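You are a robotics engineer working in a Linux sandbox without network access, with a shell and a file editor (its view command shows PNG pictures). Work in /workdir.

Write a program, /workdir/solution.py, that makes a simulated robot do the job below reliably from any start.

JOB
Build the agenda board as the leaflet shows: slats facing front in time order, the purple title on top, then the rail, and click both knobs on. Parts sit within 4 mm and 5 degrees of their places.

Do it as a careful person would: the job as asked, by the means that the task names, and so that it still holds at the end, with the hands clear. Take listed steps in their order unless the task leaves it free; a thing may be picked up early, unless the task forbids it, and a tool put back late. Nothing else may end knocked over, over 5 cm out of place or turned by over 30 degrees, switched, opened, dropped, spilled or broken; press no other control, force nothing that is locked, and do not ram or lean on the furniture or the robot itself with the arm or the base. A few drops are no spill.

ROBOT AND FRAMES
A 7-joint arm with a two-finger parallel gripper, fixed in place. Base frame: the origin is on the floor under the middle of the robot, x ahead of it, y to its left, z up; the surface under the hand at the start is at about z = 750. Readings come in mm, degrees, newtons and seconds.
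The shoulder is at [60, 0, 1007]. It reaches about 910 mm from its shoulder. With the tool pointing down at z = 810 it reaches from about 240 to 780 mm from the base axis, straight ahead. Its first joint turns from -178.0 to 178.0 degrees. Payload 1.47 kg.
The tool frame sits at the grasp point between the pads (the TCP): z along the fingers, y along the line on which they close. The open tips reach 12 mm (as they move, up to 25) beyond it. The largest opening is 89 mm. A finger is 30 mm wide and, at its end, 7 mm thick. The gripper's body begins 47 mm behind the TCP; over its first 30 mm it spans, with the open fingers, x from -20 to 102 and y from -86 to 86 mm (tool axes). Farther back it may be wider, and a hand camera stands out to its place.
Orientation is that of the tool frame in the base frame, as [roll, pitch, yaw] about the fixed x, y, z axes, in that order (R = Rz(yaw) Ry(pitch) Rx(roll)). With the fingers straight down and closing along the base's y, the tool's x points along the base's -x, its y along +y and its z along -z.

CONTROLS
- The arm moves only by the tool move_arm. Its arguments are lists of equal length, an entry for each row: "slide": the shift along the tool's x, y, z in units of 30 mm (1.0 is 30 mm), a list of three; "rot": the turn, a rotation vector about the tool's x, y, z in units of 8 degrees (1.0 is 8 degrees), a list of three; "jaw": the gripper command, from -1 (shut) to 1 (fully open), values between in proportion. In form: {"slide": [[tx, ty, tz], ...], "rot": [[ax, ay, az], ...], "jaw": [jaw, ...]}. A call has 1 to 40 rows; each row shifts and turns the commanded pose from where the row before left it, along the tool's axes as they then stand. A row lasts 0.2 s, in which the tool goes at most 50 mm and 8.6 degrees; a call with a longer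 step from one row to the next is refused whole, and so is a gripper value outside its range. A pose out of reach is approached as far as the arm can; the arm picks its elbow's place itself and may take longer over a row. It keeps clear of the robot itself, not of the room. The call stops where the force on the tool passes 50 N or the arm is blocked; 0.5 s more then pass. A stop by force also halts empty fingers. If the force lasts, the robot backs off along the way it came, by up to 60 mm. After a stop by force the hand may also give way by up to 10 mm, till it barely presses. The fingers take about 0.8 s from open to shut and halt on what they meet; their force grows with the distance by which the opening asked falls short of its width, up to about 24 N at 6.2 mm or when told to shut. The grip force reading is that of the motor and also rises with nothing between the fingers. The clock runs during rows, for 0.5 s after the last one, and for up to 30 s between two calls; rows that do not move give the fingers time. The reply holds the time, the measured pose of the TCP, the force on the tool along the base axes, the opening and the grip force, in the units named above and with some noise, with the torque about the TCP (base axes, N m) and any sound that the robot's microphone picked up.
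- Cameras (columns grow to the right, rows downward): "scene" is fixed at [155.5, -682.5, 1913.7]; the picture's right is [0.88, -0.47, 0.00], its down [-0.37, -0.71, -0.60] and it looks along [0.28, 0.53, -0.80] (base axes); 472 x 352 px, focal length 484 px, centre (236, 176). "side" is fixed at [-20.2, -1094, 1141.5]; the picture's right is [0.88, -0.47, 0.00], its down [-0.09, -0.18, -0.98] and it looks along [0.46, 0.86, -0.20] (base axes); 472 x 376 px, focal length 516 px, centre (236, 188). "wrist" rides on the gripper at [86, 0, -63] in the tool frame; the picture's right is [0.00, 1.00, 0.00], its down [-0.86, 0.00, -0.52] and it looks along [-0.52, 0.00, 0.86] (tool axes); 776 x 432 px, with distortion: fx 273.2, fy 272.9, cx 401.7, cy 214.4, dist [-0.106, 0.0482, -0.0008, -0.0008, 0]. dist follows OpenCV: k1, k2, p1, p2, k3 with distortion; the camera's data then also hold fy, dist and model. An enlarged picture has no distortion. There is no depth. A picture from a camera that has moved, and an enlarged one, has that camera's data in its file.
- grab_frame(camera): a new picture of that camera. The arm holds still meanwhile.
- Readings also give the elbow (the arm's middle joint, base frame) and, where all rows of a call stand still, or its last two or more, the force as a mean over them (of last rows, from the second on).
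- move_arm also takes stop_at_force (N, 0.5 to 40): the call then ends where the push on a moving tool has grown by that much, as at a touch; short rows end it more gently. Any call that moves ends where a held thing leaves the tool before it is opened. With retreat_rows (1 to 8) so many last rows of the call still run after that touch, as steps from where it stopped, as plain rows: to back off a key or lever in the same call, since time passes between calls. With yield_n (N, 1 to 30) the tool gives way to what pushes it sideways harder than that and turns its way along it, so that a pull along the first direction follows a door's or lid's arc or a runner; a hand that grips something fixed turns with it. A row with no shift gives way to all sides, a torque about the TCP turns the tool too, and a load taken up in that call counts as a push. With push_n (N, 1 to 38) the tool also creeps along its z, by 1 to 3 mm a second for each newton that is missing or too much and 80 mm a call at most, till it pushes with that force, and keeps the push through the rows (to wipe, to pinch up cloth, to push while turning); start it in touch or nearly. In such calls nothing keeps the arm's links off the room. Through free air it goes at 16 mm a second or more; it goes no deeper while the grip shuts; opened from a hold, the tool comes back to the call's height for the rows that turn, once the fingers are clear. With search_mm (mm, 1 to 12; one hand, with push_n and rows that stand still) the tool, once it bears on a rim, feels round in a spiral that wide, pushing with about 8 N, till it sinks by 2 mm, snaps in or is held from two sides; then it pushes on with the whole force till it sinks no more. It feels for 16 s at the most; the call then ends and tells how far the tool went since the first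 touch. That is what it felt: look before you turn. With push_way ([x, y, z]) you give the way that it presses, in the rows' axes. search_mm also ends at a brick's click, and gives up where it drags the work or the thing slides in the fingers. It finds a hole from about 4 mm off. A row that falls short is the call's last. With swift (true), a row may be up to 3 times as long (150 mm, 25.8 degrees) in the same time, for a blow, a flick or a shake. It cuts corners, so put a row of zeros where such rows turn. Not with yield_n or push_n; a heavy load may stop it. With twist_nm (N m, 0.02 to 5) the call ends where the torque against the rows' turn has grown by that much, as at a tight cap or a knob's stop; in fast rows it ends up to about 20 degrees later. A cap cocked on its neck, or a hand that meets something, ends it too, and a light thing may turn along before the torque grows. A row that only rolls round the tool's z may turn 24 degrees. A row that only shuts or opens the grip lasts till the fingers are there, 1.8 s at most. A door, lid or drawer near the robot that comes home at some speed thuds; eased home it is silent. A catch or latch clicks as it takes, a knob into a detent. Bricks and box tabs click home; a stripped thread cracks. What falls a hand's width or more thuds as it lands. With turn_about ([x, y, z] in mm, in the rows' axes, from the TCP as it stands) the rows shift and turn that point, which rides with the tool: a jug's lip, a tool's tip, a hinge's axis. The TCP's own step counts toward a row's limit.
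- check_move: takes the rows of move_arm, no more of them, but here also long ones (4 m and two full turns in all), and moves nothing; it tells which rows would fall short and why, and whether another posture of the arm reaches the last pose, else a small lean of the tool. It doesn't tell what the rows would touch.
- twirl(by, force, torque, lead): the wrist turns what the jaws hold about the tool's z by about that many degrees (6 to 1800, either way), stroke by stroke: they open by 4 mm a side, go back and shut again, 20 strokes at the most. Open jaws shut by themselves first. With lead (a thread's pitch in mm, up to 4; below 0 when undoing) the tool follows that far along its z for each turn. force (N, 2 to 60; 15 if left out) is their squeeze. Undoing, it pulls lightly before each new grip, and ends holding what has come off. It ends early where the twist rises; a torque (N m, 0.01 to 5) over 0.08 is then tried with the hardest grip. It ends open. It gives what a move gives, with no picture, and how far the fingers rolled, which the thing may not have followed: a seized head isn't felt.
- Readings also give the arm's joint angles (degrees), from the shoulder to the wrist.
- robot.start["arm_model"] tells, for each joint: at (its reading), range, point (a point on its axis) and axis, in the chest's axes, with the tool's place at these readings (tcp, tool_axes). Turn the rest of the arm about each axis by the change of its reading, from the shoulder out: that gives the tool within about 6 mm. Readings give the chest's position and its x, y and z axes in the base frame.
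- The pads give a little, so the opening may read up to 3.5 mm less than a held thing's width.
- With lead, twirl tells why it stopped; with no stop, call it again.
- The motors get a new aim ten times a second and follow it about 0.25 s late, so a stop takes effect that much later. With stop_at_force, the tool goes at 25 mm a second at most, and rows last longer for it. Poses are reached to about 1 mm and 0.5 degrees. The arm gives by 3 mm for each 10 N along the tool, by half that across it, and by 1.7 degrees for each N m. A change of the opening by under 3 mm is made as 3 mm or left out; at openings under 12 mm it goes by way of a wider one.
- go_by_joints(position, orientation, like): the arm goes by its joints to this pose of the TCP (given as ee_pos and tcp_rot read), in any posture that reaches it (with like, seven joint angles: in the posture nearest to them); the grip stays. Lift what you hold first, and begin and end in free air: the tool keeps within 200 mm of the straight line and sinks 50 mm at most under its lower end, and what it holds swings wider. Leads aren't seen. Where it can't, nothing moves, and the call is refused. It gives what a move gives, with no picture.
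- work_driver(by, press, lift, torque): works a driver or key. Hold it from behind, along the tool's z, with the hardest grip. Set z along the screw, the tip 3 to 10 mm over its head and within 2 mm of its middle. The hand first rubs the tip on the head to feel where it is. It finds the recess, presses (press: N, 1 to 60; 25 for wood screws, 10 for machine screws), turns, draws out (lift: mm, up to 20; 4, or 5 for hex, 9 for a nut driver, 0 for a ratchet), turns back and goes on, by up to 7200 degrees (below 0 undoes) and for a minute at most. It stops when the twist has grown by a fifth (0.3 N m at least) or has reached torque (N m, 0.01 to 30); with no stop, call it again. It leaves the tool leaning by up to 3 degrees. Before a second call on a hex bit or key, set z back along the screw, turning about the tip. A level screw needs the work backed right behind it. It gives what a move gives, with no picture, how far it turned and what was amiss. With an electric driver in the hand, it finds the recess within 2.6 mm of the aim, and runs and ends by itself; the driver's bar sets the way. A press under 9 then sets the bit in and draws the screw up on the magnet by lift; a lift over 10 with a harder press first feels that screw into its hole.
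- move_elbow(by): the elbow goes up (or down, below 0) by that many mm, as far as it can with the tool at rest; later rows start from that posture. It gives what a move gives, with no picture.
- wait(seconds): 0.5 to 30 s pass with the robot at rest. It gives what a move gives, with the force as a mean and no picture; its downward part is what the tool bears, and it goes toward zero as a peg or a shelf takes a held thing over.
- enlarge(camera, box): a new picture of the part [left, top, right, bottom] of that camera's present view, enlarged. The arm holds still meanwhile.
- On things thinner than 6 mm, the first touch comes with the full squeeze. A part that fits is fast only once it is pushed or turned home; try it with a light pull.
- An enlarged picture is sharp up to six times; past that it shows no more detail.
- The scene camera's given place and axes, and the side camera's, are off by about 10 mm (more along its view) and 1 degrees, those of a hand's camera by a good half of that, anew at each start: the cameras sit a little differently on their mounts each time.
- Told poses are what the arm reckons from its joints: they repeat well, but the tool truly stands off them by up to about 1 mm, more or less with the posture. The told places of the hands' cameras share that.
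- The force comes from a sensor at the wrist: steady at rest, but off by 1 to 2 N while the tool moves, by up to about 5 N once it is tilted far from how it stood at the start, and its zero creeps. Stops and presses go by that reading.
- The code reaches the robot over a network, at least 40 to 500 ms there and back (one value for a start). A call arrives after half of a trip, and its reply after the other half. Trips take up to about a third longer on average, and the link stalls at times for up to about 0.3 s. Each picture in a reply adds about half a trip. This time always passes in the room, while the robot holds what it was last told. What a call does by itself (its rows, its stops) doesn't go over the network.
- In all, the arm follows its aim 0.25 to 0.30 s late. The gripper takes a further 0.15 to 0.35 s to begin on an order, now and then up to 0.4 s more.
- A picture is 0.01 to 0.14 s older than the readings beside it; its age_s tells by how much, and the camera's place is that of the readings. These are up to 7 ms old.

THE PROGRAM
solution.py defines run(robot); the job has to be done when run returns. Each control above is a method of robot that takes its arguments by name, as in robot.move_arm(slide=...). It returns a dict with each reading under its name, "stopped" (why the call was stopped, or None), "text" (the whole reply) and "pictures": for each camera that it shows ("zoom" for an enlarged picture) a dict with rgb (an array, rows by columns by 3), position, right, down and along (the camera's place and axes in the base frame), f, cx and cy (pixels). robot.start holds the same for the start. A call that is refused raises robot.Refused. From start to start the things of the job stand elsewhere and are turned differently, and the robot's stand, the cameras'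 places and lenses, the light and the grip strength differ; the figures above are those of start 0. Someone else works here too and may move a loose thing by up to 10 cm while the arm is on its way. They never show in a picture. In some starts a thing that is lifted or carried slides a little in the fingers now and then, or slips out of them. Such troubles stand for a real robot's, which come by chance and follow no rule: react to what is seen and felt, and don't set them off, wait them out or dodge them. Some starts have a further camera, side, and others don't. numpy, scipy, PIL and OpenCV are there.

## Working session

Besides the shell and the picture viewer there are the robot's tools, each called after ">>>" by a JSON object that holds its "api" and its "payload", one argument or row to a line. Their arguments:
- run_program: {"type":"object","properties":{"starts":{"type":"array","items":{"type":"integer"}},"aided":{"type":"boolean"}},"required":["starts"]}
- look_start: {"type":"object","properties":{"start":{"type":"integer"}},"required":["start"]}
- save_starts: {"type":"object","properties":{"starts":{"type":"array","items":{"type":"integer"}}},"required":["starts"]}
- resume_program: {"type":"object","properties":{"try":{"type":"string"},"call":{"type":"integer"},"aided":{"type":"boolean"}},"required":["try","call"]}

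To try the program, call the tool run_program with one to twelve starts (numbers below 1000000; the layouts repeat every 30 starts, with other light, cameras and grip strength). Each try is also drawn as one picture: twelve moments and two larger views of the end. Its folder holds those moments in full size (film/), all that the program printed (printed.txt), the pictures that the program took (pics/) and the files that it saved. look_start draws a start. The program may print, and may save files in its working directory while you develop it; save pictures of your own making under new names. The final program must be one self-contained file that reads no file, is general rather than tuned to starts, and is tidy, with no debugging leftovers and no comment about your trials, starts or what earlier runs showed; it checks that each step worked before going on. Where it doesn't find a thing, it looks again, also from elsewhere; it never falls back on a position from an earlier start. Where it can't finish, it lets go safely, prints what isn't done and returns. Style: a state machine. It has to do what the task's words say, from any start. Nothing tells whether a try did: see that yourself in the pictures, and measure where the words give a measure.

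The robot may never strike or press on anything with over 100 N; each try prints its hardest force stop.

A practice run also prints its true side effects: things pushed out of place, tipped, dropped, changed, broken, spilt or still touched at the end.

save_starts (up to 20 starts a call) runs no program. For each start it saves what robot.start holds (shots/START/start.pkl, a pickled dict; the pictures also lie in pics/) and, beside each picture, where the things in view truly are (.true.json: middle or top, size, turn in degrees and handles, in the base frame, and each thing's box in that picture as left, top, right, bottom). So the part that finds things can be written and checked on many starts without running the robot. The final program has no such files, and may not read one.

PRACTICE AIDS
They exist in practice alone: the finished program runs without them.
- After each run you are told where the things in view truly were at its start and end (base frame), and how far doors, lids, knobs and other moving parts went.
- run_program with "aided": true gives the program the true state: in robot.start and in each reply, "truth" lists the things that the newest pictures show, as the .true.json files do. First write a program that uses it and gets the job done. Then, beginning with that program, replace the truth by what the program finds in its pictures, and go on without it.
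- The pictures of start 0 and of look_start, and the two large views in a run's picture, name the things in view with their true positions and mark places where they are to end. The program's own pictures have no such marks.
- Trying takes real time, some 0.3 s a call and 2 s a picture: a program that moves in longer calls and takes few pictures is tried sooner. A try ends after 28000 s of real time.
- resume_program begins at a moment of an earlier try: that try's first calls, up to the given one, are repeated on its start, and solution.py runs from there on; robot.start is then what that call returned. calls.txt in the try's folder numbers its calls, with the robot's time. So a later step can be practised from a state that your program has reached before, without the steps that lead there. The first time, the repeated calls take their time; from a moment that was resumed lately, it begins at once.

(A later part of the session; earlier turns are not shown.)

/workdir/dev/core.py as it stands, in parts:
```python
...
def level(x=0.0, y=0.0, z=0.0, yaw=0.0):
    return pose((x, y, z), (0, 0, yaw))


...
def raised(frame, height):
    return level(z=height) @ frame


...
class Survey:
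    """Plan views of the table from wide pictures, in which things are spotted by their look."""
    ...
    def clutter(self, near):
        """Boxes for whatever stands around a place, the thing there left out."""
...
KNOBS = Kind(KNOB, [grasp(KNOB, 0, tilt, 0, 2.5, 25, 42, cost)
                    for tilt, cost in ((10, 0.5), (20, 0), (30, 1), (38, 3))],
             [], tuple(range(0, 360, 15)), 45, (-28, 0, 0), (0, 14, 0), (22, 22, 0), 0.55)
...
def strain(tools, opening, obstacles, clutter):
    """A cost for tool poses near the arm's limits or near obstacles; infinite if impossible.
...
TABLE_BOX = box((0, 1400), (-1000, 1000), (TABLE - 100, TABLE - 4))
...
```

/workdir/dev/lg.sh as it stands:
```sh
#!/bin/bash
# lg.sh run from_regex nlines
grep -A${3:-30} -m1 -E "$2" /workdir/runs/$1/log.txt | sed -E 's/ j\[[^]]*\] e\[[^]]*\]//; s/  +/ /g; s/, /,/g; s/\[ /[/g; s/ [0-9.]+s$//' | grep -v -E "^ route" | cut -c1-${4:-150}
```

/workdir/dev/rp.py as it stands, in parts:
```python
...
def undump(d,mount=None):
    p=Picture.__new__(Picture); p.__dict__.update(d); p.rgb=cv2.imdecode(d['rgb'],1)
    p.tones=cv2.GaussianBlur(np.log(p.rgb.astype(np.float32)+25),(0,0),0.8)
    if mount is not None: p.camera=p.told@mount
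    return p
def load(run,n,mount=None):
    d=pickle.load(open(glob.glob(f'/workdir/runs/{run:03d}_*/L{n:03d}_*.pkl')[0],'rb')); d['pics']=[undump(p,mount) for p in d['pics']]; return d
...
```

```bash
cd /workdir/dev; python3 scan.py '017*'
```

```text
017_start60 elbow13 GAUGE rail:L066 d[1,0,7] r[0,4,0]
017_start61 elbow9 PICK knob:L082=0.00 | !!PICK the knob is no longer there | !!FIND the knob was not found
017_start62 elbow5 GAUGE rail:L067 d[0,0,6] r[0,3,0] | PICK knob:L073=0.00 | !!PICK the knob is no longer there | !!FIND the knob was not found | !!PICK the fingers touched something beside th | !!PICK the fingers touched something beside th | !!PICK the fingers touched something beside th | !!PICK the fingers touched something beside th | !!PICK the fingers touched something beside th | !!PICK the fingers touched something beside th | !!PICK the fingers touched something beside th
017_start63 elbow11 INSERT green:L041=0.55 | INSERT orange:L054 d[2,4,1] r[0,0,0] | GAUGE knob:L078=0.57 | !!FIND the knob was not found | INSERT knob:L092=0.38 | !!INSERT the board doesn't show where it was | INSERT knob:L098=0.54
017_start64 elbow12 INSERT post:L012=0.59 | RELEASE rail:L070 d[2,0,0] r[0,-3,0] | CHECK rail:L071 d[-1,4,0] r[0,0,1] | CHECK knob:L080 d[-5,1,0] r[0,0,0] | !!FIND the knob was not found | INSERT knob:L089 d[0,1,4] r[0,0,0] | INSERT knob:L091=0.57 | !!INSERT the knob was stopped above its place | !!INSERT the knob was stopped above its place | GAUGE knob:L098=0.53 | !!INSERT the knob was stopped above its place | INSERT knob:L109=0.58 | INSERT knob:L110=0.52 | !!INSERT the knob was stopped above its place | !!INSERT the knob was stopped above its place | !!INSERT the knob was stopped above its place
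017_start65 elbow15 INSERT post:L012 d[-3,-1,5] r[0,6,0] | !!INSERT the post stopped short of its place | INSERT post:L017=0.57 | !!INSERT the post stopped short of its place | GAUGE post:L020 d[-6,-1,1] r[1,3,0] | INSERT post:L022 d[-1,-1,0] r[0,6,0] | !!INSERT the post stopped short of its place | GAUGE post:L024 d[0,-1,-2] r[0,-4,0] | GAUGE post:L025 d[2,-1,-6] r[0,-5,0] | GAUGE post:L038 d[0,0,12] r[0,0,0] | !!INSERT the blue stopped short of its place | GAUGE teal:L056=0.42 | GAUGE teal:L057 d[0,1,12] r[0,0,0] | GAUGE rail:L104 d[0,1,7] r[0,4,0] | GAUGE rail:L108 d[0,0,7] r[0,3,0] | INSERT rail:L110 d[-2,-1,6] r[0,5,0] | !!INSERT the rail has slid in the fingers | INSERT knob:L128=0.51 | !!FIND the knob was not found | GAUGE knob:L134=0.58 | INSERT knob:L136=0.57 | INSERT knob:L137=0.56
017_start66 elbow5 !!FIND the orange was not found | GAUGE rail:L069 d[-1,-1,4] r[0,2,0] | INSERT rail:L070 d[-1,1,0] r[0,4,0]
017_start68 elbow2 CARRY post:#27  stopped in row 9: the held thing left the tool;  | !!CARRY the arm was stopped on its way | !!FIND the post was not found | !!FIND the post was not found | !!FIND the post was not found | !!FIND the post was not found | !!FIND the post was not found | !!FIND the post was not found | !!FIND the post was not found | !!FIND the post was not found
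017_start77 elbow8 GAUGE rail:L067 d[0,1,6] r[0,3,0]
017_start78 elbow9 PLAN teal hop | PLAN red hop | GAUGE rail:L076 d[0,1,6] r[0,3,0] | PICK knob:L090=0.00 | !!PICK the knob is no longer there | !!FIND the knob was not found | GAUGE knob:L097 d[0,1,4] r[0,0,0]
017_start80 elbow8 PLAN teal hop | INSERT orange:L054 d[0,-1,-4] r[0,0,0] | PLAN red hop | GAUGE rail:L076 d[0,0,6] r[0,3,0] | !!FIND the knob was not found
017_start84 elbow11 INSERT post:L012=0.56 | RELEASE post:L021=0.52
```

```bash
cd /workdir/dev; grep -n -E "^==|!!" ../runs/017_start64/log.txt | tail -62 | head -40; ./lg.sh 017_start64 "== PLAN rail" 75 170
```

```text
488:== CARRY rail call 240 real 512
491:== INSERT rail call 241 real 514
499:== RELEASE rail call 246 real 522
505:== CHECK rail call 250 real 526
511:== FIND knob call 253 real 530
516:== PLAN knob call 255 real 533
518:== PICK knob call 255 real 534
527:== GAUGE knob call 261 real 542
531:== CARRY knob call 262 real 544
535:== INSERT knob call 264 real 548
546:== RELEASE knob call 270 real 559
549:== CHECK knob call 272 real 562
555:== FIND knob call 275 real 565
568:!! TROUBLE FIND the knob was not found
569:== RECOVER knob call 281 real 575
570:== SURVEY knob call 281 real 575
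581:== FIND knob call 287 real 586
586:== PLAN knob call 289 real 590
588:== PICK knob call 289 real 592
597:== GAUGE knob call 295 real 601
601:== CARRY knob call 296 real 603
605:== INSERT knob call 298 real 608
612:!! TROUBLE INSERT the knob was stopped above its place
613:== RECOVER knob call 300 real 611
614:== GAUGE knob call 300 real 611
618:== CARRY knob call 301 real 614
621:== INSERT knob call 302 real 616
628:!! TROUBLE INSERT the knob was stopped above its place
629:== RECOVER knob call 304 real 619
630:== SET_DOWN knob call 304 real 619
634:== GAUGE knob call 306 real 725
642:== FIND knob call 311 real 731
649:== PLAN knob call 315 real 735
651:== PICK knob call 315 real 735
660:== GAUGE knob call 321 real 742
664:== CARRY knob call 322 real 744
669:== INSERT knob call 325 real 749
675:!! TROUBLE INSERT the knob was stopped above its place
676:== RECOVER knob call 327 real 753
677:== GAUGE knob call 327 real 753
== PLAN rail call 232 real 503
 grasp [30. 0. 18.62] r[180. -20. 0.] lean 0.0 direct True
== PICK rail call 232 real 503
 #233 406.4 move1 [438.7,-90.1,1036.7] [180.0,-30.4,-13.3] F[-0.1,0.0,0.6] w40.0 
 #234 408.8 move8 [573.2,-145.0,813.7] [179.9,-19.9,-59.5] F[-0.3,0.1,0.3] w40.0 
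 #235 enlarge [334,69,464,314] (436,776,3) f472.7
 L066_RAIL sup 0.99 d [-1.46 0.33 -0.51] r [-0. 0.06 0.09] at [557.31 -117.92 763.13] r[0. 0.07 -59.22]
 #236 411.3 move8 4 [572.9,-143.5,781.3] [179.9,-19.9,-59.3] F[0.0,0.1,0.3] w40.0 
 #237 412.7 move1 [573.0,-143.5,781.3] [-180.0,-19.9,-59.4] F[0.0,0.1,0.2] w22.0 
 #238 414.8 move7 12 [572.8,-144.5,813.6] [180.0,-20.0,-59.4] F[0.0,0.1,-0.7] w22.0 
== GAUGE rail call 238 real 510
 #239 enlarge [334,46,463,151] (436,776,3) f1069.9
 #240 enlarge [334,41,464,355] (436,776,3) f365.3
 L067_RAIL sup 0.94 d [0.41 0.02 0.29] r [0.01 -0.36 -0.13] at [557.62 -119.01 795.28] r[0.01 0.33 -59.27]
== CARRY rail call 240 real 512
 #241 417.7 move9 [613.2,132.3,1000.2] [-179.9,-20.4,-9.0] F[-0.2,-0.6,-1.0] w22.0 
== INSERT rail call 241 real 514
 #242 enlarge [294,46,449,173] (436,776,3) f885.1
 #243 enlarge [335,41,465,359] (436,776,3) f360.3
 L068_RAIL sup 0.97 d [0.61 -0.43 0.61] r [0.01 0.54 -0.01] at [584.09 137.18 980.95] r[0.13 -0.6 -8.86]
 L069_POST sup 0.79 d [1.79 -0.11 0.2 ] r [0.01 0.01 -0.12] at [693.24 149.06 757.51] r[-0. -0.01 171. ]
 #244 420.6 move8 4 [619.4,160.2,995.9] [-179.9,-19.8,-9.0] F[-0.1,0.2,-0.8] w22.0 
 #245 422.5 move5 5 [619.1,160.4,978.2] [-179.9,-19.9,-9.0] F[-0.1,0.0,0.9] w22.0 stopped in row 5: the force on the tool changed by as much as was aske
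 #246 423.5 move2 9 [620.1,160.9,978.0] [-179.8,-20.1,-9.0] F[-0.9,-0.2,6.8] w22.0 
== RELEASE rail call 246 real 522
 #247 enlarge [334,47,463,155] (436,776,3) f1041.5
 #248 enlarge [333,41,462,358] (436,776,3) f361.6
 L070_RAIL sup 0.94 d [1.53 0.41 0.01] r [0. -3.03 0.35] at [590.29 165.34 960.56] r[0.14 2.88 -9.23]
 #249 425.8 move1 [619.8,160.9,978.0] [-179.8,-20.1,-9.0] F[-0.1,0.2,0.5] w40.4 
 #250 426.9 move2 [618.8,160.3,999.1] [-179.8,-20.1,-9.0] F[-0.2,0.0,0.4] w40.4 
== CHECK rail call 250 real 526
 #251 428.5 move1 [618.9,160.4,999.1] [-179.8,-20.1,-9.0] F[0.0,0.1,0.6] w88.8 
 #252 430.6 move7 [525.5,210.8,1065.8] [-179.9,-3.9,24.4] F[0.0,-0.1,0.0] w88.8 
 #253 enlarge [372,0,743,300] (436,776,3) f375.8
 L071_RAIL sup 0.62 d [-1.38 4.09 0.12] r [0.05 0.01 1.37] at [587.5 161.25 955.43] r[0.05 0.01 172.49]
== FIND knob call 253 real 530
 #254 434.4 move13 [656.2,-251.9,1036.7] [179.8,-29.9,-22.9] F[0.2,0.1,0.6] w88.8 
 #255 enlarge [335,117,464,189] (436,776,3) f1613.0
 L072_KNOB sup 0.76 d [-1.46 4.46 -0.05] r [0.01 0.01 0. ] at [767.54 -293.54 749.95] r[0.01 0.01 0. ]
== PLAN knob call 255 real 533
 grasp [0. 0. 31.12] r[180. -20. 0.] lean 0.0 direct True
== PICK knob call 255 real 534
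 #256 436.9 move1 [655.8,-251.4,1036.6] [179.7,-30.0,-22.8] F[0.0,0.2,0.5] w42.0 
 #257 439.2 move7 [766.3,-293.8,824.0] [179.8,-19.8,-44.8] F[-0.3,0.0,0.5] w42.0 
 #258 enlarge [335,229,464,301] (436,776,3) f1616.5
 L073_KNOB sup 0.81 d [-1.22 0.15 0.14] r [-0.01 -0.05 0. ] at [766.79 -292.58 750.08] r[-0.01 -0.04 -45. ]
 #259 442.3 move10 4 [766.4,-292.4,781.2] [179.9,-19.9,-44.8] F[0.0,0.0,0.4] w42.0 
 #260 444.3 move1 [766.3,-292.4,780.9] [179.9,-19.9,-44.8] F[0.0,0.1,0.5] w24.8 
 #261 446.9 move10 12 [766.7,-292.2,825.9] [179.9,-19.9,-44.8] F[0.1,0.0,0.1] w24.8 
== GAUGE knob call 261 real 542
 #262 enlarge [337,256,466,346] (436,776,3) f1267.1
 L074_KNOB sup 0.76 d [0.06 0.05 0. ] r [0.03 -0. -0. ] at [767.02 -292.64 795.08] r[-0.06 -0.04 -44.83]
 L075_KNOB sup 0.75 d [0. -0. -0.02] r [-0. -0. -0.] at [767. -292.57 795.11] r[-0.1 -0.04 -44.83]
== CARRY knob call 262 real 544
 #263 450.9 move13 [668.3,152.4,1063.9] [-179.9,-19.7,-9.0] F[-0.1,-0.1,0.2] w24.8 
 #264 452.1 move2 [668.4,153.1,1012.9] [-179.9,-19.8,-9.0] F[0.1,0.3,0.4] w24.8 
== INSERT knob call 264 real 548
 #265 enlarge [337,194,467,351] (436,776,3) f736.5
 L076_KNOB sup 0.78 d [0.89 0.32 0. ] r [-0.02 -0. -0. ] at [668.66 152.64 981.72] r[0.07 0.13 -8.95]
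 L077_KNOB sup 0.75 d [0. 0.21 1.01] r [0. -0. -0.] at [667.8 152.9 980.7] r[0.09 0.13 -8.95]
 L078_RAIL sup 0.80 d [1.47 -0.51 0.04] r [-0. -0. -0.11] at [588.27 165.19 955.35] r[0. 0. 171.01]
 L079_POST sup 0.80 d [1.33 0.14 -0. ] r [0. 0. 0.] at [694.29 148.77 757.35] r[0. -0. 171.12]
 #266 455.5 move9 4 [699.7,147.8,1008.8] [-179.9,-19.8,-9.0] F[-0.1,0.1,0.5] w24.8 
 #267 456.5 move2 [698.7,148.9,1009.3] [-179.9,-19.8,-9.0] F[0.0,0.2,0.4] w24.8 
 #268 457.6 move2 [698.7,148.9,1009.3] [-179.9,-19.8,-9.0] F[0.0,0.2,0.4] w24.8 
 #269 459.2 move4 5 [698.4,148.6,995.4] [-179.9,-19.8,-9.0] F[-0.5,0.1,1.2] w24.8 stopped in row 4: the force on the tool changed by as much as was aske
 #270 462.4 move12 19 [699.6,149.7,994.4] [-179.5,-20.6,-9.1] F[0.1,0.8,1.4] w24.8 snap stopped in row 12: the force on the tool changed by as much as was ask
== RELEASE knob call 270 real 559
 #271 463.9 move1 [698.4,148.6,993.6] [-179.7,-19.9,-9.0] F[-0.1,0.1,0.4] w42.0 pop 
 #272 465.0 move2 [698.7,148.2,1027.0] [-179.7,-20.0,-9.0] F[0.1,0.2,0.6] w42.0 
```

```bash
cd /workdir/dev; grep -n -E "== PLAN knob" ../runs/017_start62/log.txt; awk 'NR>=585 && NR<=640' ../runs/017_start62/log.txt | sed -E 's/ j\[[^]]*\] e\[[^]]*\]//; s/  +/ /g; s/, /,/g' | cut -c1-170; ls ../runs/017_start62/film
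```

```text
521:== PLAN knob call 259 real 567
541:== PLAN knob call 267 real 576
605:== PLAN knob call 298 real 629
625:== PLAN knob call 308 real 641
646:== PLAN knob call 319 real 653
665:== PLAN knob call 328 real 665
686:== PLAN knob call 339 real 677
705:== PLAN knob call 348 real 687
726:== PLAN knob call 359 real 699
 #290 enlarge [339,118,469,190] (436,776,3) f1602.4
 L084_KNOB sup 0.16 d [-22.64 6.94 -0. ] r [-0. -0. 0.] at [ 782.36 -309.06 750. ] r[-0. -0. 0.] 0.1s
!! TROUBLE FIND the knob was not found
== RECOVER knob call 290 real 613
== SURVEY knob call 290 real 613
 route [array([ 521.,-305.,1164.])] 0.0s
 #291 521.0 move6 [522.5,-305.3,1162.3] [-179.9,-28.1,-33.2] F[0.2,-0.2,0.0] w88.9 
 #292 grab_frame (432,776,3) f273.2
 route [array([ 358.,25.,1162.])] 0.0s
 #293 524.2 move10 [357.3,25.4,1161.4] [-179.9,-30.2,5.0] F[0.1,-0.2,-0.2] w88.9 
 #294 grab_frame (432,776,3) f273.2
 route [array([ 524.,370.,1164.])] 0.0s
 #295 528.0 move10 [522.9,369.2,1164.7] [179.9,-27.6,38.9] F[0.0,-0.4,-0.1] w88.9 
 #296 grab_frame (432,776,3) f273.2
 spot black (802,-127,0) (787,-493,0) (670,-544,0) (493,230,0) (778,-382,0) 1.0s
== FIND knob call 296 real 625
 route [array([ 681.,-107.,1037.])] 0.0s
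 #297 533.7 move13 [680.2,-105.8,1037.5] [179.7,-30.0,-9.5] F[0.0,-0.2,-0.1] w88.9 
 #298 enlarge [340,117,469,189] (436,776,3) f1611.1
 L085_KNOB sup 0.83 d [-6.88 -1.61 -0.02] r [0. 0. 0.] at [ 795.12 -128.61 749.98] r[0. 0. 0.] 0.5s
== PLAN knob call 298 real 629
 grasp [ 0. 0. 31.12] r[180. -20. 0.] lean 0.0 direct True
== PICK knob call 298 real 631
 #299 537.5 move1 [680.5,-105.8,1037.6] [179.7,-30.0,-9.5] F[-0.1,-0.2,0.2] w41.6 
 route [array([ 795.,-129.,826.])] 0.0s
 #300 539.9 move8 [796.3,-125.5,833.1] [-179.9,-20.1,-60.3] F[-3.6,2.9,9.6] w42.0 
 #301 541.2 move3 [796.3,-125.5,833.1] [-180.0,-20.2,-60.3] F[-3.2,3.1,9.7] w42.0 
 #302 542.2 move1 [795.6,-125.9,832.7] [180.0,-20.5,-60.2] F[-8.4,6.3,17.1] w43.1 
 #303 enlarge [346,227,475,302] (436,776,3) f1550.6
 L086_KNOB sup 0.84 d [ 0.59 0.71 -0.1 ] r [ 0.02 -0.07 -0. ] at [ 796.04 -128.77 749.88] r[ 0.02 -0.06 -60. ] 0.2s
 #304 543.9 move12 4 [795.9,-124.9,830.2] [179.8,-20.6,-60.5] F[0.1,1.7,-1.1] w41.1 stopped in row 3: the force on the tool changed by as much as was aske
!! TROUBLE PICK the fingers touched something beside the knob
== RECOVER knob call 304 real 637
 #305 544.9 move1 [795.7,-124.7,831.6] [-179.9,-20.4,-60.4] F[0.2,2.6,-1.9] w41.1 
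== FIND knob call 305 real 638
 #306 547.2 move1 [796.8,-127.4,833.9] [179.7,-20.5,-60.4] F[0.0,-0.4,0.0] w88.9 
 route [array([ 674.,-108.,1037.])] 0.0s
 #307 549.8 move8 [673.4,-106.7,1037.2] [179.6,-30.7,-10.1] F[0.1,-0.7,0.1] w88.9 
 #308 enlarge [339,120,468,192] (436,776,3) f1614.3
 L087_KNOB sup 0.87 d [ 0.16 -0.13 -0.09] r [-0.01 -0.01 0. ] at [ 795.28 -128.74 749.88] r[-0.01 -0.01 0. ] 0.3s
== PLAN knob call 308 real 641
 grasp [ 0. 0. 31.12] r[180. -20. 0.] lean 0.0 direct True
== PICK knob call 308 real 642
 #309 552.3 move1 [673.5,-107.1,1036.6] [179.6,-30.6,-10.2] F[0.2,-0.2,-0.3] w42.0 
 route [array([ 795.,-129.,826.])] 0.0s
 #310 554.6 move8 [796.4,-128.0,833.7] [179.9,-20.7,-60.5] F[-4.2,3.8,9.4] w42.9 
 #311 556.0 move3 [796.6,-127.8,833.7] [179.9,-20.8,-60.6] F[-4.0,3.6,9.3] w42.9 
 #312 557.1 move1 [795.8,-128.2,833.0] [179.8,-20.6,-60.1] F[-8.0,4.9,17.4] w44.0 
 #313 enlarge [344,230,473,304] (436,776,3) f1571.2
 L088_KNOB sup 0.84 d [ 0.05 0.56 -0.3 ] r [ 0.01 -0.07 -0. ] at [ 795.81 -128.51 749.58] r[ 0.02 -0.08 -60. ] 0.2s
 #314 558.9 move12 4 [795.3,-127.4,832.8] [179.7,-20.5,-59.9] F[-1.6,2.3,3.3] w42.5 stopped in row 3: the force on the tool changed by as much as was aske
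!! TROUBLE PICK the fingers touched something beside the knob
== RECOVER knob call 314 real 648
== FIND knob call 314 real 648
 #315 561.5 move1 [795.7,-127.2,832.6] [179.7,-20.5,-59.9] F[0.2,-0.4,-0.2] w88.9 
 route [array([ 674.,-108.,1037.])] 0.0s
00_0s.png
01_29s.png
02_77s.png
03_100s.png
04_126s.png
05_160s.png
06_211s.png
07_268s.png
08_334s.png
09_413s.png
10_538s.png
11_632s.png
```

View /workdir/runs/017_start62/film.png

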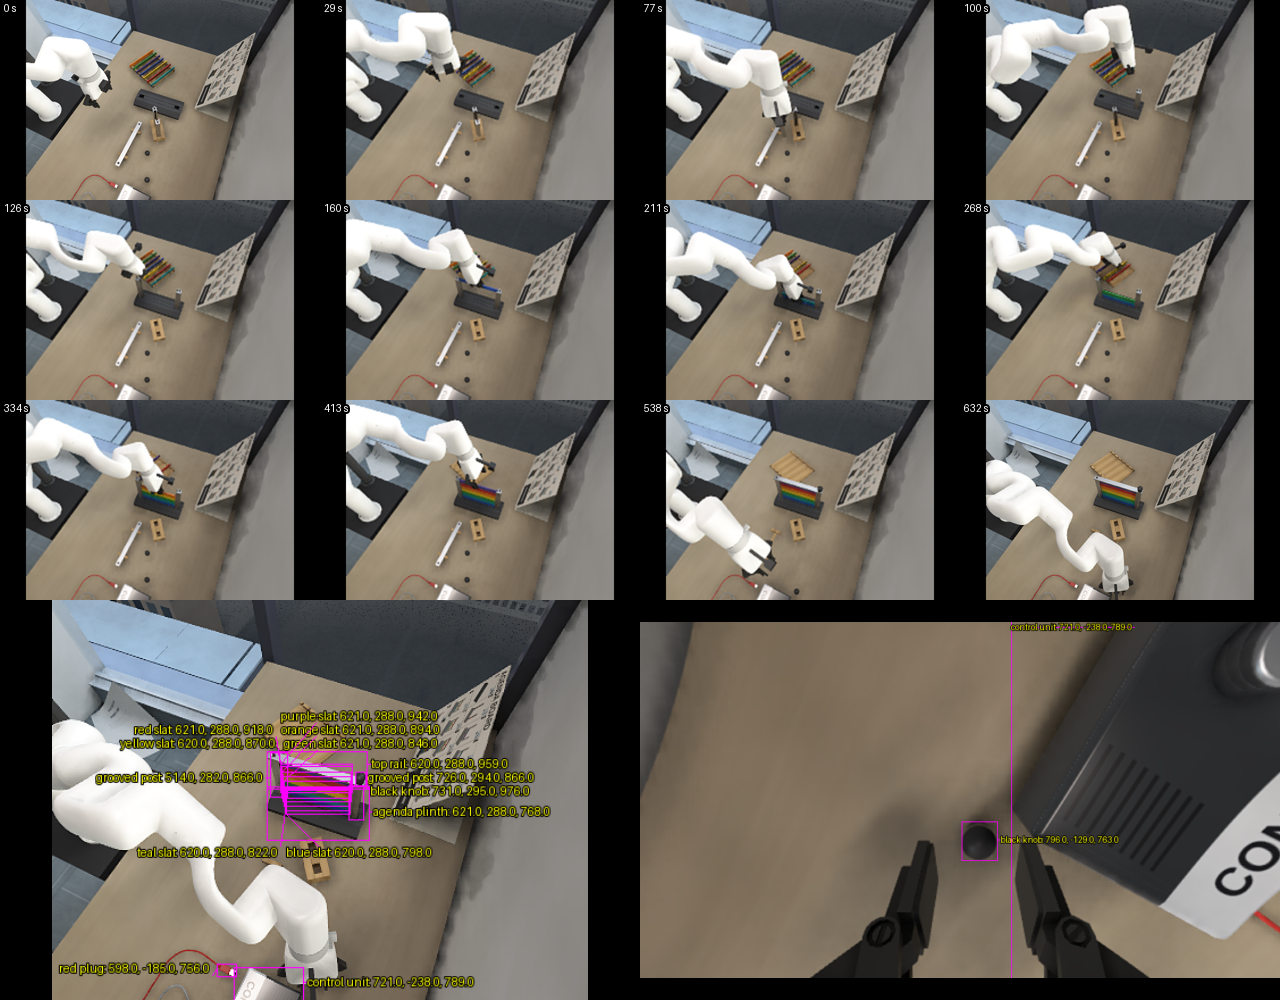

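```bash
cd /workdir/dev; cat rp.py; cat t14.py; ls ../runs/017_start62/survey*; grep -n "survey\|== SURVEY" ../runs/017_start62/log.txt
```

```text
from core import *
import pickle,glob,time
np.set_printoptions(precision=2,suppress=True,linewidth=200)
def undump(d,mount=None):
    p=Picture.__new__(Picture); p.__dict__.update(d); p.rgb=cv2.imdecode(d['rgb'],1)
    p.tones=cv2.GaussianBlur(np.log(p.rgb.astype(np.float32)+25),(0,0),0.8)
    if mount is not None: p.camera=p.told@mount
    return p
def load(run,n,mount=None):
    d=pickle.load(open(glob.glob(f'/workdir/runs/{run:03d}_*/L{n:03d}_*.pkl')[0],'rb')); d['pics']=[undump(p,mount) for p in d['pics']]; return d
def fmt(T): return f'{T[:3,3]} r{Rotation.from_matrix(T[:3,:3]).as_euler("xyz",degrees=True)}'
def overlay(pic, shape, frames, others=()):
    im = pic.rgb[:, :, ::-1].copy()
    for fr, col in frames:
        s = Sight(pic, shape, fr, others)
        for u, v in pic.project(mapped(inv(pic.camera) @ fr, s.points)) if len(s.points) else ():
            cv2.circle(im, (int(u * 16), int(v * 16)), 14, col, -1, cv2.LINE_AA, 4)
    return im
from rp import *
import sys
ims=[]
for r in sys.argv[1:]:
    ps=[undump(p) for p in pickle.load(open(f'/workdir/runs/{r}/survey1.pkl','rb'))]
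    m=pickle.load(open(f'/workdir/runs/{r}/study.pkl','rb'))[0]
    for p in ps: p.camera=p.told@m
    s=Survey(ps)
    rgb=[p.sample(p.rgb,s._grid(TABLE)) for p in ps]
    for im,seen in rgb: ims.append((im*seen[...,None])[::-1,::-1,::-1])
    ims.append(np.dstack([np.uint8(s.bare[::-1,::-1])*255]*3))
cv2.imwrite('../tmp/a.png',np.vstack([np.hstack(ims[i:i+3]) for i in range(0,len(ims),3)]))
../runs/017_start62/survey1.pkl
../runs/017_start62/survey2.pkl
1:== SURVEY post call 0 real 0
589:== SURVEY knob call 290 real 613
```

```bash
cd /workdir/dev; cat > t17.py <<'E'
from rp import *
import sys
r=sys.argv[1]; n=sys.argv[2]; at=np.array([float(sys.argv[3]),float(sys.argv[4]),750.])
ps=[undump(p) for p in pickle.load(open(f'/workdir/runs/{r}/survey{n}.pkl','rb'))]
s=Survey(ps)
cl=s.clutter(at)
top=[p.rgb[:,:,::-1] for p in ps][:2]
im=np.full((432,776,3),255,np.uint8)
for b in cl:
    u,v=388-(b[1,3]-at[1])*1.5,216-(b[0,3]-at[0])*1.5
    h=2*b[2,2]; cv2.rectangle(im,(int(u-8),int(v-8)),(int(u+8),int(v+8)),(int(255-3*h),)*3,-1)
cv2.circle(im,(388,216),18,(0,0,255),2)
cv2.imwrite('../tmp/a.png',np.vstack([np.hstack(top),np.hstack([im,ps[2].rgb[:,:,::-1]])]))
for g in KNOBS.grasps:
    print(g.cost,[ (t, round(float(strain(np.array([raised(level(*at,t),h) for h in (0,45)])@g.frame,42,TABLE_BOX[None],cl)),1)) for t in range(-90,91,15)])
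E
timeout 100 python3 t17.py 017_start62 2 795 -129
```

```text
0.5 [(-90, inf), (-75, inf), (-60, inf), (-45, 13.7), (-30, 12.7), (-15, 12.3), (0, 9.1), (15, 9.6), (30, 11.9), (45, inf), (60, inf), (75, inf), (90, inf)]
0 [(-90, inf), (-75, 10.3), (-60, 7.7), (-45, 9.5), (-30, 11.6), (-15, 11.4), (0, 9.7), (15, 9.4), (30, 9.8), (45, 10.5), (60, inf), (75, inf), (90, inf)]
1 [(-90, inf), (-75, 7.9), (-60, 7.2), (-45, 8.2), (-30, 10.9), (-15, 12.3), (0, 12.1), (15, 11.2), (30, 11.5), (45, 11.6), (60, 14.3), (75, inf), (90, inf)]
3 [(-90, inf), (-75, 7.8), (-60, 7.1), (-45, 7.9), (-30, 10.0), (-15, 12.4), (0, 11.1), (15, 11.9), (30, 12.6), (45, 12.7), (60, 14.7), (75, inf), (90, inf)]
```

View /workdir/tmp/a.png

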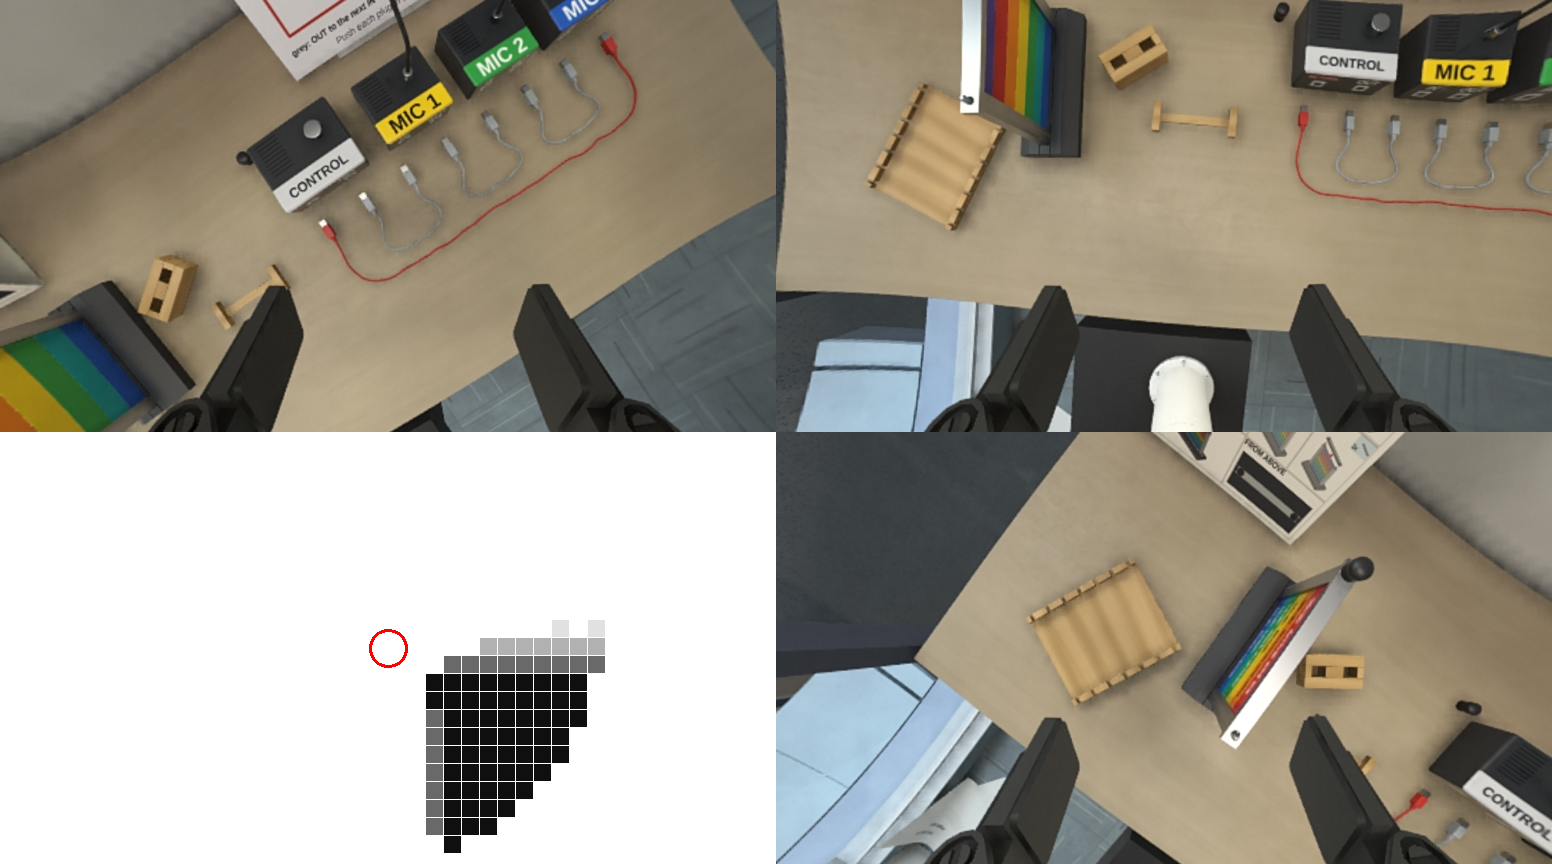

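```bash
cd /workdir/dev; ./lg.sh 017_start65 "== PICK post" 95 150
```

```text
== PICK post call 21 real 160
 #22 64.0 move1 [565.0,-8.4,1033.5] [-180.0,-34.4,-1.1] F[0.4,0.5,0.5] w33.6 
 #23 66.5 move9 [716.5,-60.7,1009.7] [-179.5,-19.8,-55.2] F[-0.1,-0.4,0.6] w33.6 
 #24 enlarge [348,196,478,306] (436,776,3) f1061.6
 L009_POST sup 0.87 d [0.16 -0.68 -0.09] r [0.17 0.1 -0.05] at [716.74 -59.41 755.34] r[-0.08 0.09 125.25]
 #25 70.8 move14 4 [716.5,-59.0,942.7] [-179.9,-19.9,-54.8] F[0.1,-0.3,0.5] w33.6 
 #26 72.4 move1 [716.5,-59.0,942.8] [-179.8,-19.9,-54.8] F[0.1,-0.2,0.5] w17.9 
 #27 74.8 move8 12 [716.7,-59.3,982.4] [-179.8,-19.9,-54.8] F[0.4,-0.6,-0.9] w17.9 
== GAUGE post call 27 real 173
 #28 enlarge [345,189,474,261] (436,776,3) f1627.3
 #29 enlarge [353,202,482,423] (436,776,3) f510.2
 L010_POST sup 0.92 d [0.01 0.4 0.04] r [-0.19 -0.15 -0.03] at [716.36 -59.52 794.91] r[-0. -0.07 125.3 ]
== CARRY post call 29 real 176
 #30 77.4 move3 [666.9,-108.3,1031.6] [-179.9,-19.9,-54.8] F[0.2,-0.1,-0.7] w17.9 
 #31 79.4 move6 [527.6,71.5,997.8] [-179.7,-19.7,-46.6] F[-0.2,-0.7,-0.9] w17.9 
== INSERT post call 31 real 181
 #32 enlarge [345,149,475,245] (436,776,3) f1225.7
 #33 enlarge [358,201,488,419] (436,776,3) f517.5
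 L011_POST sup 0.93 d [-1.62 -1.06 0.14] r [-0.1 -0.14 -0.07] at [526.29 73.26 810.3 ] r[-0.02 -0.35 133.54]
 L012_POST sup 0.67 d [-2.69 -1.05 4.84] r [-0.3 5.77 0.15] at [538.33 59.55 806.54] r[0.17 5.56 133.33]
 L013_PLINTH sup 1.00 d [-0.57 0.59 0.07] r [0. 0. -0.06] at [481.89 119.56 750.1 ] r[0. -0. 133.46]
 #34 82.7 move1 [527.8,72.1,1002.7] [-179.7,-19.7,-46.6] F[0.2,-0.2,-0.8] w17.9 
 #35 85.6 move11 4 [556.1,42.0,981.8] [-179.3,-13.9,-46.6] F[0.1,-0.4,-0.9] w17.9 
 #36 87.1 move7 5 [556.8,43.2,972.6] [-179.2,-14.0,-46.6] F[0.3,-0.1,0.4] w17.9 stopped in row 4: the force on the tool changed by as much as was aske
 #37 88.5 move5 9 [556.9,43.4,972.6] [-179.3,-13.9,-46.6] F[-0.2,-0.2,0.9] w17.9 stopped in row 3: the force on the tool changed by as much as was ask
 #38 89.8 move3 [556.8,41.2,982.5] [-179.3,-13.9,-46.6] F[0.1,-0.6,-1.0] w17.9 
 #39 91.4 move7 5 [557.4,41.7,972.3] [-179.2,-14.0,-46.6] F[0.3,-0.3,0.3] w17.9 stopped in row 4: the force on the tool changed by as much as was aske
 #40 92.7 move5 9 [557.7,42.0,972.3] [-179.3,-14.1,-46.6] F[0.2,-0.3,1.0] w17.9 stopped in row 3: the force on the tool changed by as much as was aske
 #41 94.3 move4 [555.6,43.8,982.9] [-179.3,-14.0,-46.6] F[0.4,-0.1,-1.2] w17.9 
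 #42 95.9 move8 5 [555.7,43.7,972.6] [-179.3,-14.0,-46.6] F[0.4,-0.5,0.9] w17.9 stopped in row 4: the force on the tool changed by as much as was aske
 #43 97.2 move5 9 [556.2,43.7,972.6] [-179.3,-13.9,-46.6] F[-0.1,-0.5,0.8] w17.9 stopped in row 3: the force on the tool changed by as much as was ask
 #44 98.8 move4 [556.7,43.9,981.9] [-179.3,-14.0,-46.6] F[0.1,-0.4,-0.9] w17.9 
 #45 100.3 move7 5 [557.0,44.0,972.4] [-179.3,-14.0,-46.6] F[0.2,-0.2,0.3] w17.9 stopped in row 4: the force on the tool changed by as much as was ask
 #46 101.7 move5 9 [558.0,44.0,972.7] [-179.3,-13.9,-46.6] F[0.1,-0.4,0.6] w17.9 stopped in row 3: the force on the tool changed by as much as was ask
 #47 103.2 move4 [555.1,42.4,982.5] [-179.3,-14.0,-46.6] F[0.1,0.0,-1.2] w17.9 
 #48 104.8 move7 5 [555.4,41.7,972.0] [-179.3,-13.9,-46.6] F[0.1,-0.2,0.1] w17.9 stopped in row 5: the force on the tool changed by as much as was ask
 #49 106.2 move5 9 [556.4,41.8,971.9] [-179.5,-13.8,-46.5] F[0.3,-0.4,0.6] w17.9 stopped in row 3: the force on the tool changed by as much as was ask
!! TROUBLE INSERT the post stopped short of its place
== RECOVER post call 49 real 218
 #50 107.2 move1 [554.8,42.1,981.9] [-179.5,-13.8,-46.5] F[-0.1,0.0,-0.9] w17.9 
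== GAUGE post call 50 real 219
 #51 enlarge [347,172,476,244] (436,776,3) f1629.1
 #52 enlarge [358,185,487,418] (436,776,3) f485.5
 L014_POST sup 0.64 d [-0.16 -0.91 -0.59] r [-0.3 0.12 0.02] at [553.1 42.57 790.38] r[0.26 -0.08 133.42]
 L015_POST sup 0.66 d [1.54 -1.01 -2.47] r [0.28 1.01 0.07] at [557.8 40.6 792.25] r[-0.32 0.8 133.37]
== CARRY post call 52 real 225
 #53 111.2 move2 [528.7,71.8,1003.5] [-179.1,-13.7,-46.6] F[0.2,-0.4,-0.7] w17.9 
== INSERT post call 53 real 228
 #54 enlarge [349,127,478,227] (436,776,3) f1170.1
 #55 enlarge [357,184,486,419] (436,776,3) f481.6
 L016_POST sup 0.65 d [-0.55 -0.81 -0.4 ] r [0.04 -1.67 -0.01] at [523.89 77.29 811.63] r[-0.15 -1.77 133.38]
 L017_POST sup 0.57 d [-7.2 -0.95 5.52] r [-0.1 7.45 0.08] at [540.15 59.74 807.09] r[-0.06 7.35 133.29]
 L018_PLINTH sup 1.00 d [-0.39 0.52 0.22] r [-0. -0. -0.03] at [482.04 119.46 750.24] r[0. 0. 133.48]
 #56 116.8 move11 4 [556.7,43.0,982.9] [-179.1,-15.3,-46.5] F[0.2,-0.2,-0.7] w17.9 
 #57 118.0 move2 [556.3,41.7,982.5] [-179.1,-15.3,-46.6] F[0.1,-0.2,-0.7] w17.9 
 #58 119.5 move7 5 [556.6,42.0,972.5] [-179.1,-15.3,-46.6] F[0.1,-0.3,0.4] w17.9 stopped in row 4: the force on the tool changed by as much as was ask
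 #59 120.9 move5 9 [557.0,42.0,972.5] [-179.1,-15.3,-46.6] F[0.1,-0.3,1.1] w17.9 stopped in row 3: the force on the tool changed by as much as was ask
 #60 122.4 move4 [557.0,41.2,983.0] [-179.1,-15.3,-46.6] F[0.2,-0.4,-0.8] w17.9 
 #61 124.1 move7 5 [557.7,40.1,971.6] [-179.2,-15.3,-46.5] F[0.1,-0.5,0.7] w17.9 stopped in row 5: the force on the tool changed by as much as was ask
 #62 125.5 move5 9 [557.8,40.3,971.6] [-179.3,-15.3,-46.5] F[-0.1,-0.6,1.3] w17.9 stopped in row 3: the force on the tool changed by as much as was as
 #63 127.0 move4 [555.4,43.6,982.6] [-179.1,-15.3,-46.5] F[-0.1,-0.2,-0.9] w17.9 
 #64 128.7 move7 5 [556.1,43.0,972.5] [-179.1,-15.3,-46.6] F[0.1,-0.4,0.6] w17.9 stopped in row 5: the force on the tool changed by as much as was ask
 #65 130.0 move5 9 [556.0,43.1,972.5] [-179.1,-15.3,-46.6] F[0.1,-0.3,0.9] w17.9 stopped in row 3: the force on the tool changed by as much as was ask
 #66 131.6 move4 [557.1,42.5,982.6] [-179.1,-15.3,-46.5] F[0.1,-0.3,-0.8] w17.9 
 #67 133.1 move7 5 [557.3,42.5,972.5] [-179.1,-15.3,-46.6] F[-0.2,-0.3,0.2] w17.9 stopped in row 4: the force on the tool changed by as much as was as
 #68 134.5 move5 9 [557.7,42.5,972.5] [-179.2,-15.3,-46.5] F[-0.1,-0.3,1.0] w17.9 stopped in row 3: the force on the tool changed by as much as was as
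 #69 136.0 move4 [554.9,41.0,982.5] [-179.1,-15.3,-46.5] F[0.1,-0.3,-0.8] w17.9 
 #70 137.6 move7 5 [555.3,41.2,971.6] [-179.2,-15.4,-46.5] F[0.2,-0.4,0.1] w17.9 stopped in row 4: the force on the tool changed by as much as was ask
 #71 139.0 move5 9 [555.7,40.8,971.5] [-179.2,-15.3,-46.5] F[0.1,-0.4,0.7] w17.9 stopped in row 3: the force on the tool changed by as much as was ask
!! TROUBLE INSERT the post stopped short of its place
== RECOVER post call 71 real 262
 #72 139.9 move1 [554.1,40.6,986.8] [-179.2,-15.3,-46.5] F[0.3,0.0,-0.9] w17.9 
== GAUGE post call 72 real 263
 #73 enlarge [348,176,477,248] (436,776,3) f1629.1
 #74 enlarge [358,189,487,416] (436,776,3) f498.4
 L019_POST sup 0.70 d [-0.3 -1.2 -0.47] r [0.1 -0.97 -0.05] at [551.16 44.62 794.92] r[-0.1 -1.02 133.47]
 L020_POST sup 0.61 d [-5.55 -1.38 1.04] r [0.65 2.96 -0.13] at [558.11 40.3 793.55] r[-0.66 2.9 133.54]
== CARRY post call 74 real 268
 #75 143.5 move2 [528.2,70.8,1003.6] [-179.2,-16.2,-46.4] F[0.6,-0.1,-0.9] w17.9 
== INSERT post call 75 real 271
 #76 enlarge [348,137,477,234] (436,776,3) f1209.5
 #77 enlarge [358,192,487,412] (436,776,3) f514.6
 L021_POST sup 0.68 d [-0.63 -0.94 -0.15] r [0.16 0.4 -0.07] at [528.5 71.83 811.11] r[-0.23 0.38 133.6 ]
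 L022_POST sup 0.65 d [-0.94 -0.89 -0.23] r [-0.16 5.52 0.08] at [539.38 58.88 811.97] r[0.05 5.49 133.45]
 L023_PLINTH sup 1.00 d [-0.57 0.53 0.3 ] r [0. 0. -0.05] at [481.88 119.49 750.32] r[0. -0. 133.47]
 #78 148.6 move11 4 [556.8,43.1,983.3] [-179.3,-15.7,-46.3] F[0.2,-0.1,-0.7] w17.9 
 #79 149.8 move2 [556.4,42.0,983.9] [-179.3,-15.7,-46.3] F[0.2,-0.1,-0.8] w17.9 
 #80 151.6 move8 5 [557.0,41.1,971.6] [-179.3,-15.7,-46.3] F[0.2,-0.5,0.3] w17.9 stopped in row 6: the force on the tool changed by as much as was ask
 #81 152.9 move5 9 [557.1,41.3,971.6] [-179.3,-15.7,-46.3] F[0.3,-0.3,0.6] w17.9 stopped in row 3: the force on the tool changed by as much as was ask
!! TROUBLE INSERT the post stopped short of its place
== RECOVER post call 81 real 285
 #82 154.0 move1 [556.4,41.4,987.8] [-179.3,-15.7,-46.3] F[0.1,-0.3,-0.9] w17.9 
```

```bash
cd /workdir/dev; for s in 80 63 64 65 66; do echo "-- $s"; grep -E "spot black|spot orange" ../runs/017_start$s/log.txt | cut -c1-100; grep -B14 -m1 "TROUBLE FIND" ../runs/017_start$s/log.txt | grep -E "L[0-9]|contrast" | cut -c1-120; done; grep -B6 -m1 "TROUBLE INSERT" ../runs/017_start63/log.txt | cut -c1-140
```

```text
-- 80
  spot black (730,-253,0) (661,-367,0) (748,8,0) (658,-463,0) (658,-574,0) 1.2s
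  spot orange (544,297,72) (519,221,72) (570,374,72) (656,336,160) (733,309,160) 10.9s
  spot black (766,-100,0) (769,-580,0) (493,8,0) (796,-523,0) (748,8,0) 0.7s
  L089_KNOB sup 0.84 d [-0.98 -0.54  0.14] r [ 0.05 -0.01 -0.  ] at [729.69  55.94 963.57] r[   0.05   -0.01 -179.56] 0.
  L090_KNOB sup 0.26 d [13.76 -9.14  0.  ] r [0. 0. 0.] at [ 674.76 -376.14  750.  ] r[0. 0. 0.] 0.3s
  L091_KNOB sup 0.43 d [17.34 -1.07  0.01] r [0.   0.01 0.  ] at [ 675.34 -464.07  750.01] r[0.   0.01 0.  ] 0.2s
-- 63
  spot black (703,-118,0) (658,-265,0) (658,-469,0) (418,272,0) (451,356,0) 1.9s
  spot orange (396,531,74) (375,453,74) (418,609,74) (362,374,80) (462,414,160) 3.9s
  spot black (781,-175,0) (664,-463,0) (418,263,0) (457,356,0) (646,170,0) 0.9s
  L083_KNOB sup 0.86 d [ 0.56  0.43 -0.38] r [-0.   -0.01 -0.  ] at [654.6  222.25 963.6 ] r[ -0.    -0.01 157.68] 0.3s
  L084_KNOB sup 0.36 d [16.53 -8.54  0.01] r [-0. -0.  0.] at [ 674.53 -273.54  750.01] r[-0. -0.  0.] 0.4s
  L085_KNOB sup 0.39 d [ 4.98 -7.69 -0.  ] r [ 0. -0.  0.] at [ 662.98 -476.68  750.  ] r[ 0. -0. -0.] 0.5s
-- 64
  spot black (769,-298,0) (661,-367,0) (610,-556,0) (517,-82,0) (652,-445,0) 1.8s
  spot orange (392,369,86) (393,279,92) (408,456,77) (790,367,80) (492,427,175) 6.7s
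  spot black (763,-187,0) (799,-523,0) (457,137,0) (769,-580,0) (706,98,0) 0.9s
  L080_KNOB sup 0.78 d [-4.62  0.55 -0.09] r [ 0.   -0.01 -0.  ] at [699.92 147.27 963.22] r[  0.    -0.01 171.12] 0.4s
  L081_KNOB sup 0.30 d [15.21 -8.18  0.01] r [-0.01  0.    0.  ] at [ 676.21 -375.18  750.01] r[-0.01  0.   -0.  ] 0.2s
  L082_KNOB sup 0.33 d [-16.33 -12.33  -0.01] r [-0.01  0.    0.  ] at [ 593.67 -568.33  749.99] r[-0.01  0.   -0.  ] 0.
  L083_KNOB sup 0.42 d [-11.52  10.82   0.01] r [0.   0.01 0.  ] at [505.48 -71.18 750.01] r[0.   0.01 0.  ] 0.7s
-- 65
  spot black (712,-226,0) (709,-364,0) (709,-565,0) (712,-511,0) (532,-10,0) 1.9s
  spot orange (516,372,89) (514,453,92) (514,291,89) (607,449,0) (678,374,92) 10.8s
  spot black (778,-139,0) (820,-580,0) (853,-370,0) (712,-364,0) (712,-565,0) 0.6s
  L129_KNOB sup 0.86 d [0.11 0.87 0.15] r [ 0.   -0.04 -0.  ] at [557.41  38.61 963.68] r[  0.01  -0.04 133.51] 0.2s
  L130_KNOB sup 0.36 d [17.66 -9.97  0.01] r [-0. -0.  0.] at [ 726.66 -373.97  750.01] r[-0. -0.  0.] 0.3s
  L131_KNOB sup 0.29 d [12.15 21.37 -0.02] r [0. 0. 0.] at [ 724.14 -489.63  749.98] r[0. 0. 0.] 0.2s
-- 66
  spot black (676,-271,0) (679,-223,0) (661,-367,0) (919,-190,0) (538,11,0) 0.7s
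  spot orange (558,329,6) (591,415,100) (645,337,6) (829,-93,166) (750,-74,166) 10.1s
  spot black (676,-271,0) (679,-223,0) (544,23,0) (802,-523,0) (811,116,0) 0.5s
  spot orange (426,418,97) (436,337,97) (416,498,97) (780,-64,77) (798,15,74) 1.8s
  L045_SLAT sup 0.59 d [-24.47  12.77  -0.03] r [-0.   -0.    0.02] at [532.48 338.91 755.97] r[-0.   -0.    5.75] 0.7s
  contrast 0.14
  L046_SLAT sup 0.43 d [-9.29 -6.16  0.01] r [-0.    0.   -2.73] at [583.58 423.07 756.01] r[ -0.     0.   -82.46] 0.5s
  contrast 0.14
  L047_SLAT sup 0.34 d [-3.52 13.54  0.01] r [ 0.   -0.    1.64] at [639.81 350.46 756.01] r[ 0.   -0.    7.37] 0.5s
  contrast 0.04
   #299 514.4 move1  [427.5, 319.5, 1013.6] [179.8, -19.7, -22.6] F[0.2, -0.5, 0.1] w24.3 j[36, -3, 12, 116, -20, 62, 80] e[81, 29, 1302]  
== INSERT knob call 299 real 610
   #300 enlarge [351, 174, 480, 348] (436, 776, 3) f665.2
  L090_KNOB sup 0.82 d [-0.52 -0.69  0.  ] r [0.02 0.   0.  ] at [425.9  317.84 982.51] r[ -0.2   -0.02 -22.63] 0.1s
  L091_RAIL sup 0.81 d [-1.05  0.38 -0.08] r [ 0. -0. -0.] at [552.48 264.57 955.91] r[ -0.    -0.   -22.32] 0.2s
  L092_POST sup 0.38 d [-1.56 -0.49  0.01] r [ 0. -0.  0.] at [452.87 304.33 757.92] r[  0.    -0.   -22.31] 0.1s
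!! TROUBLE INSERT the board doesn't show where it was
```

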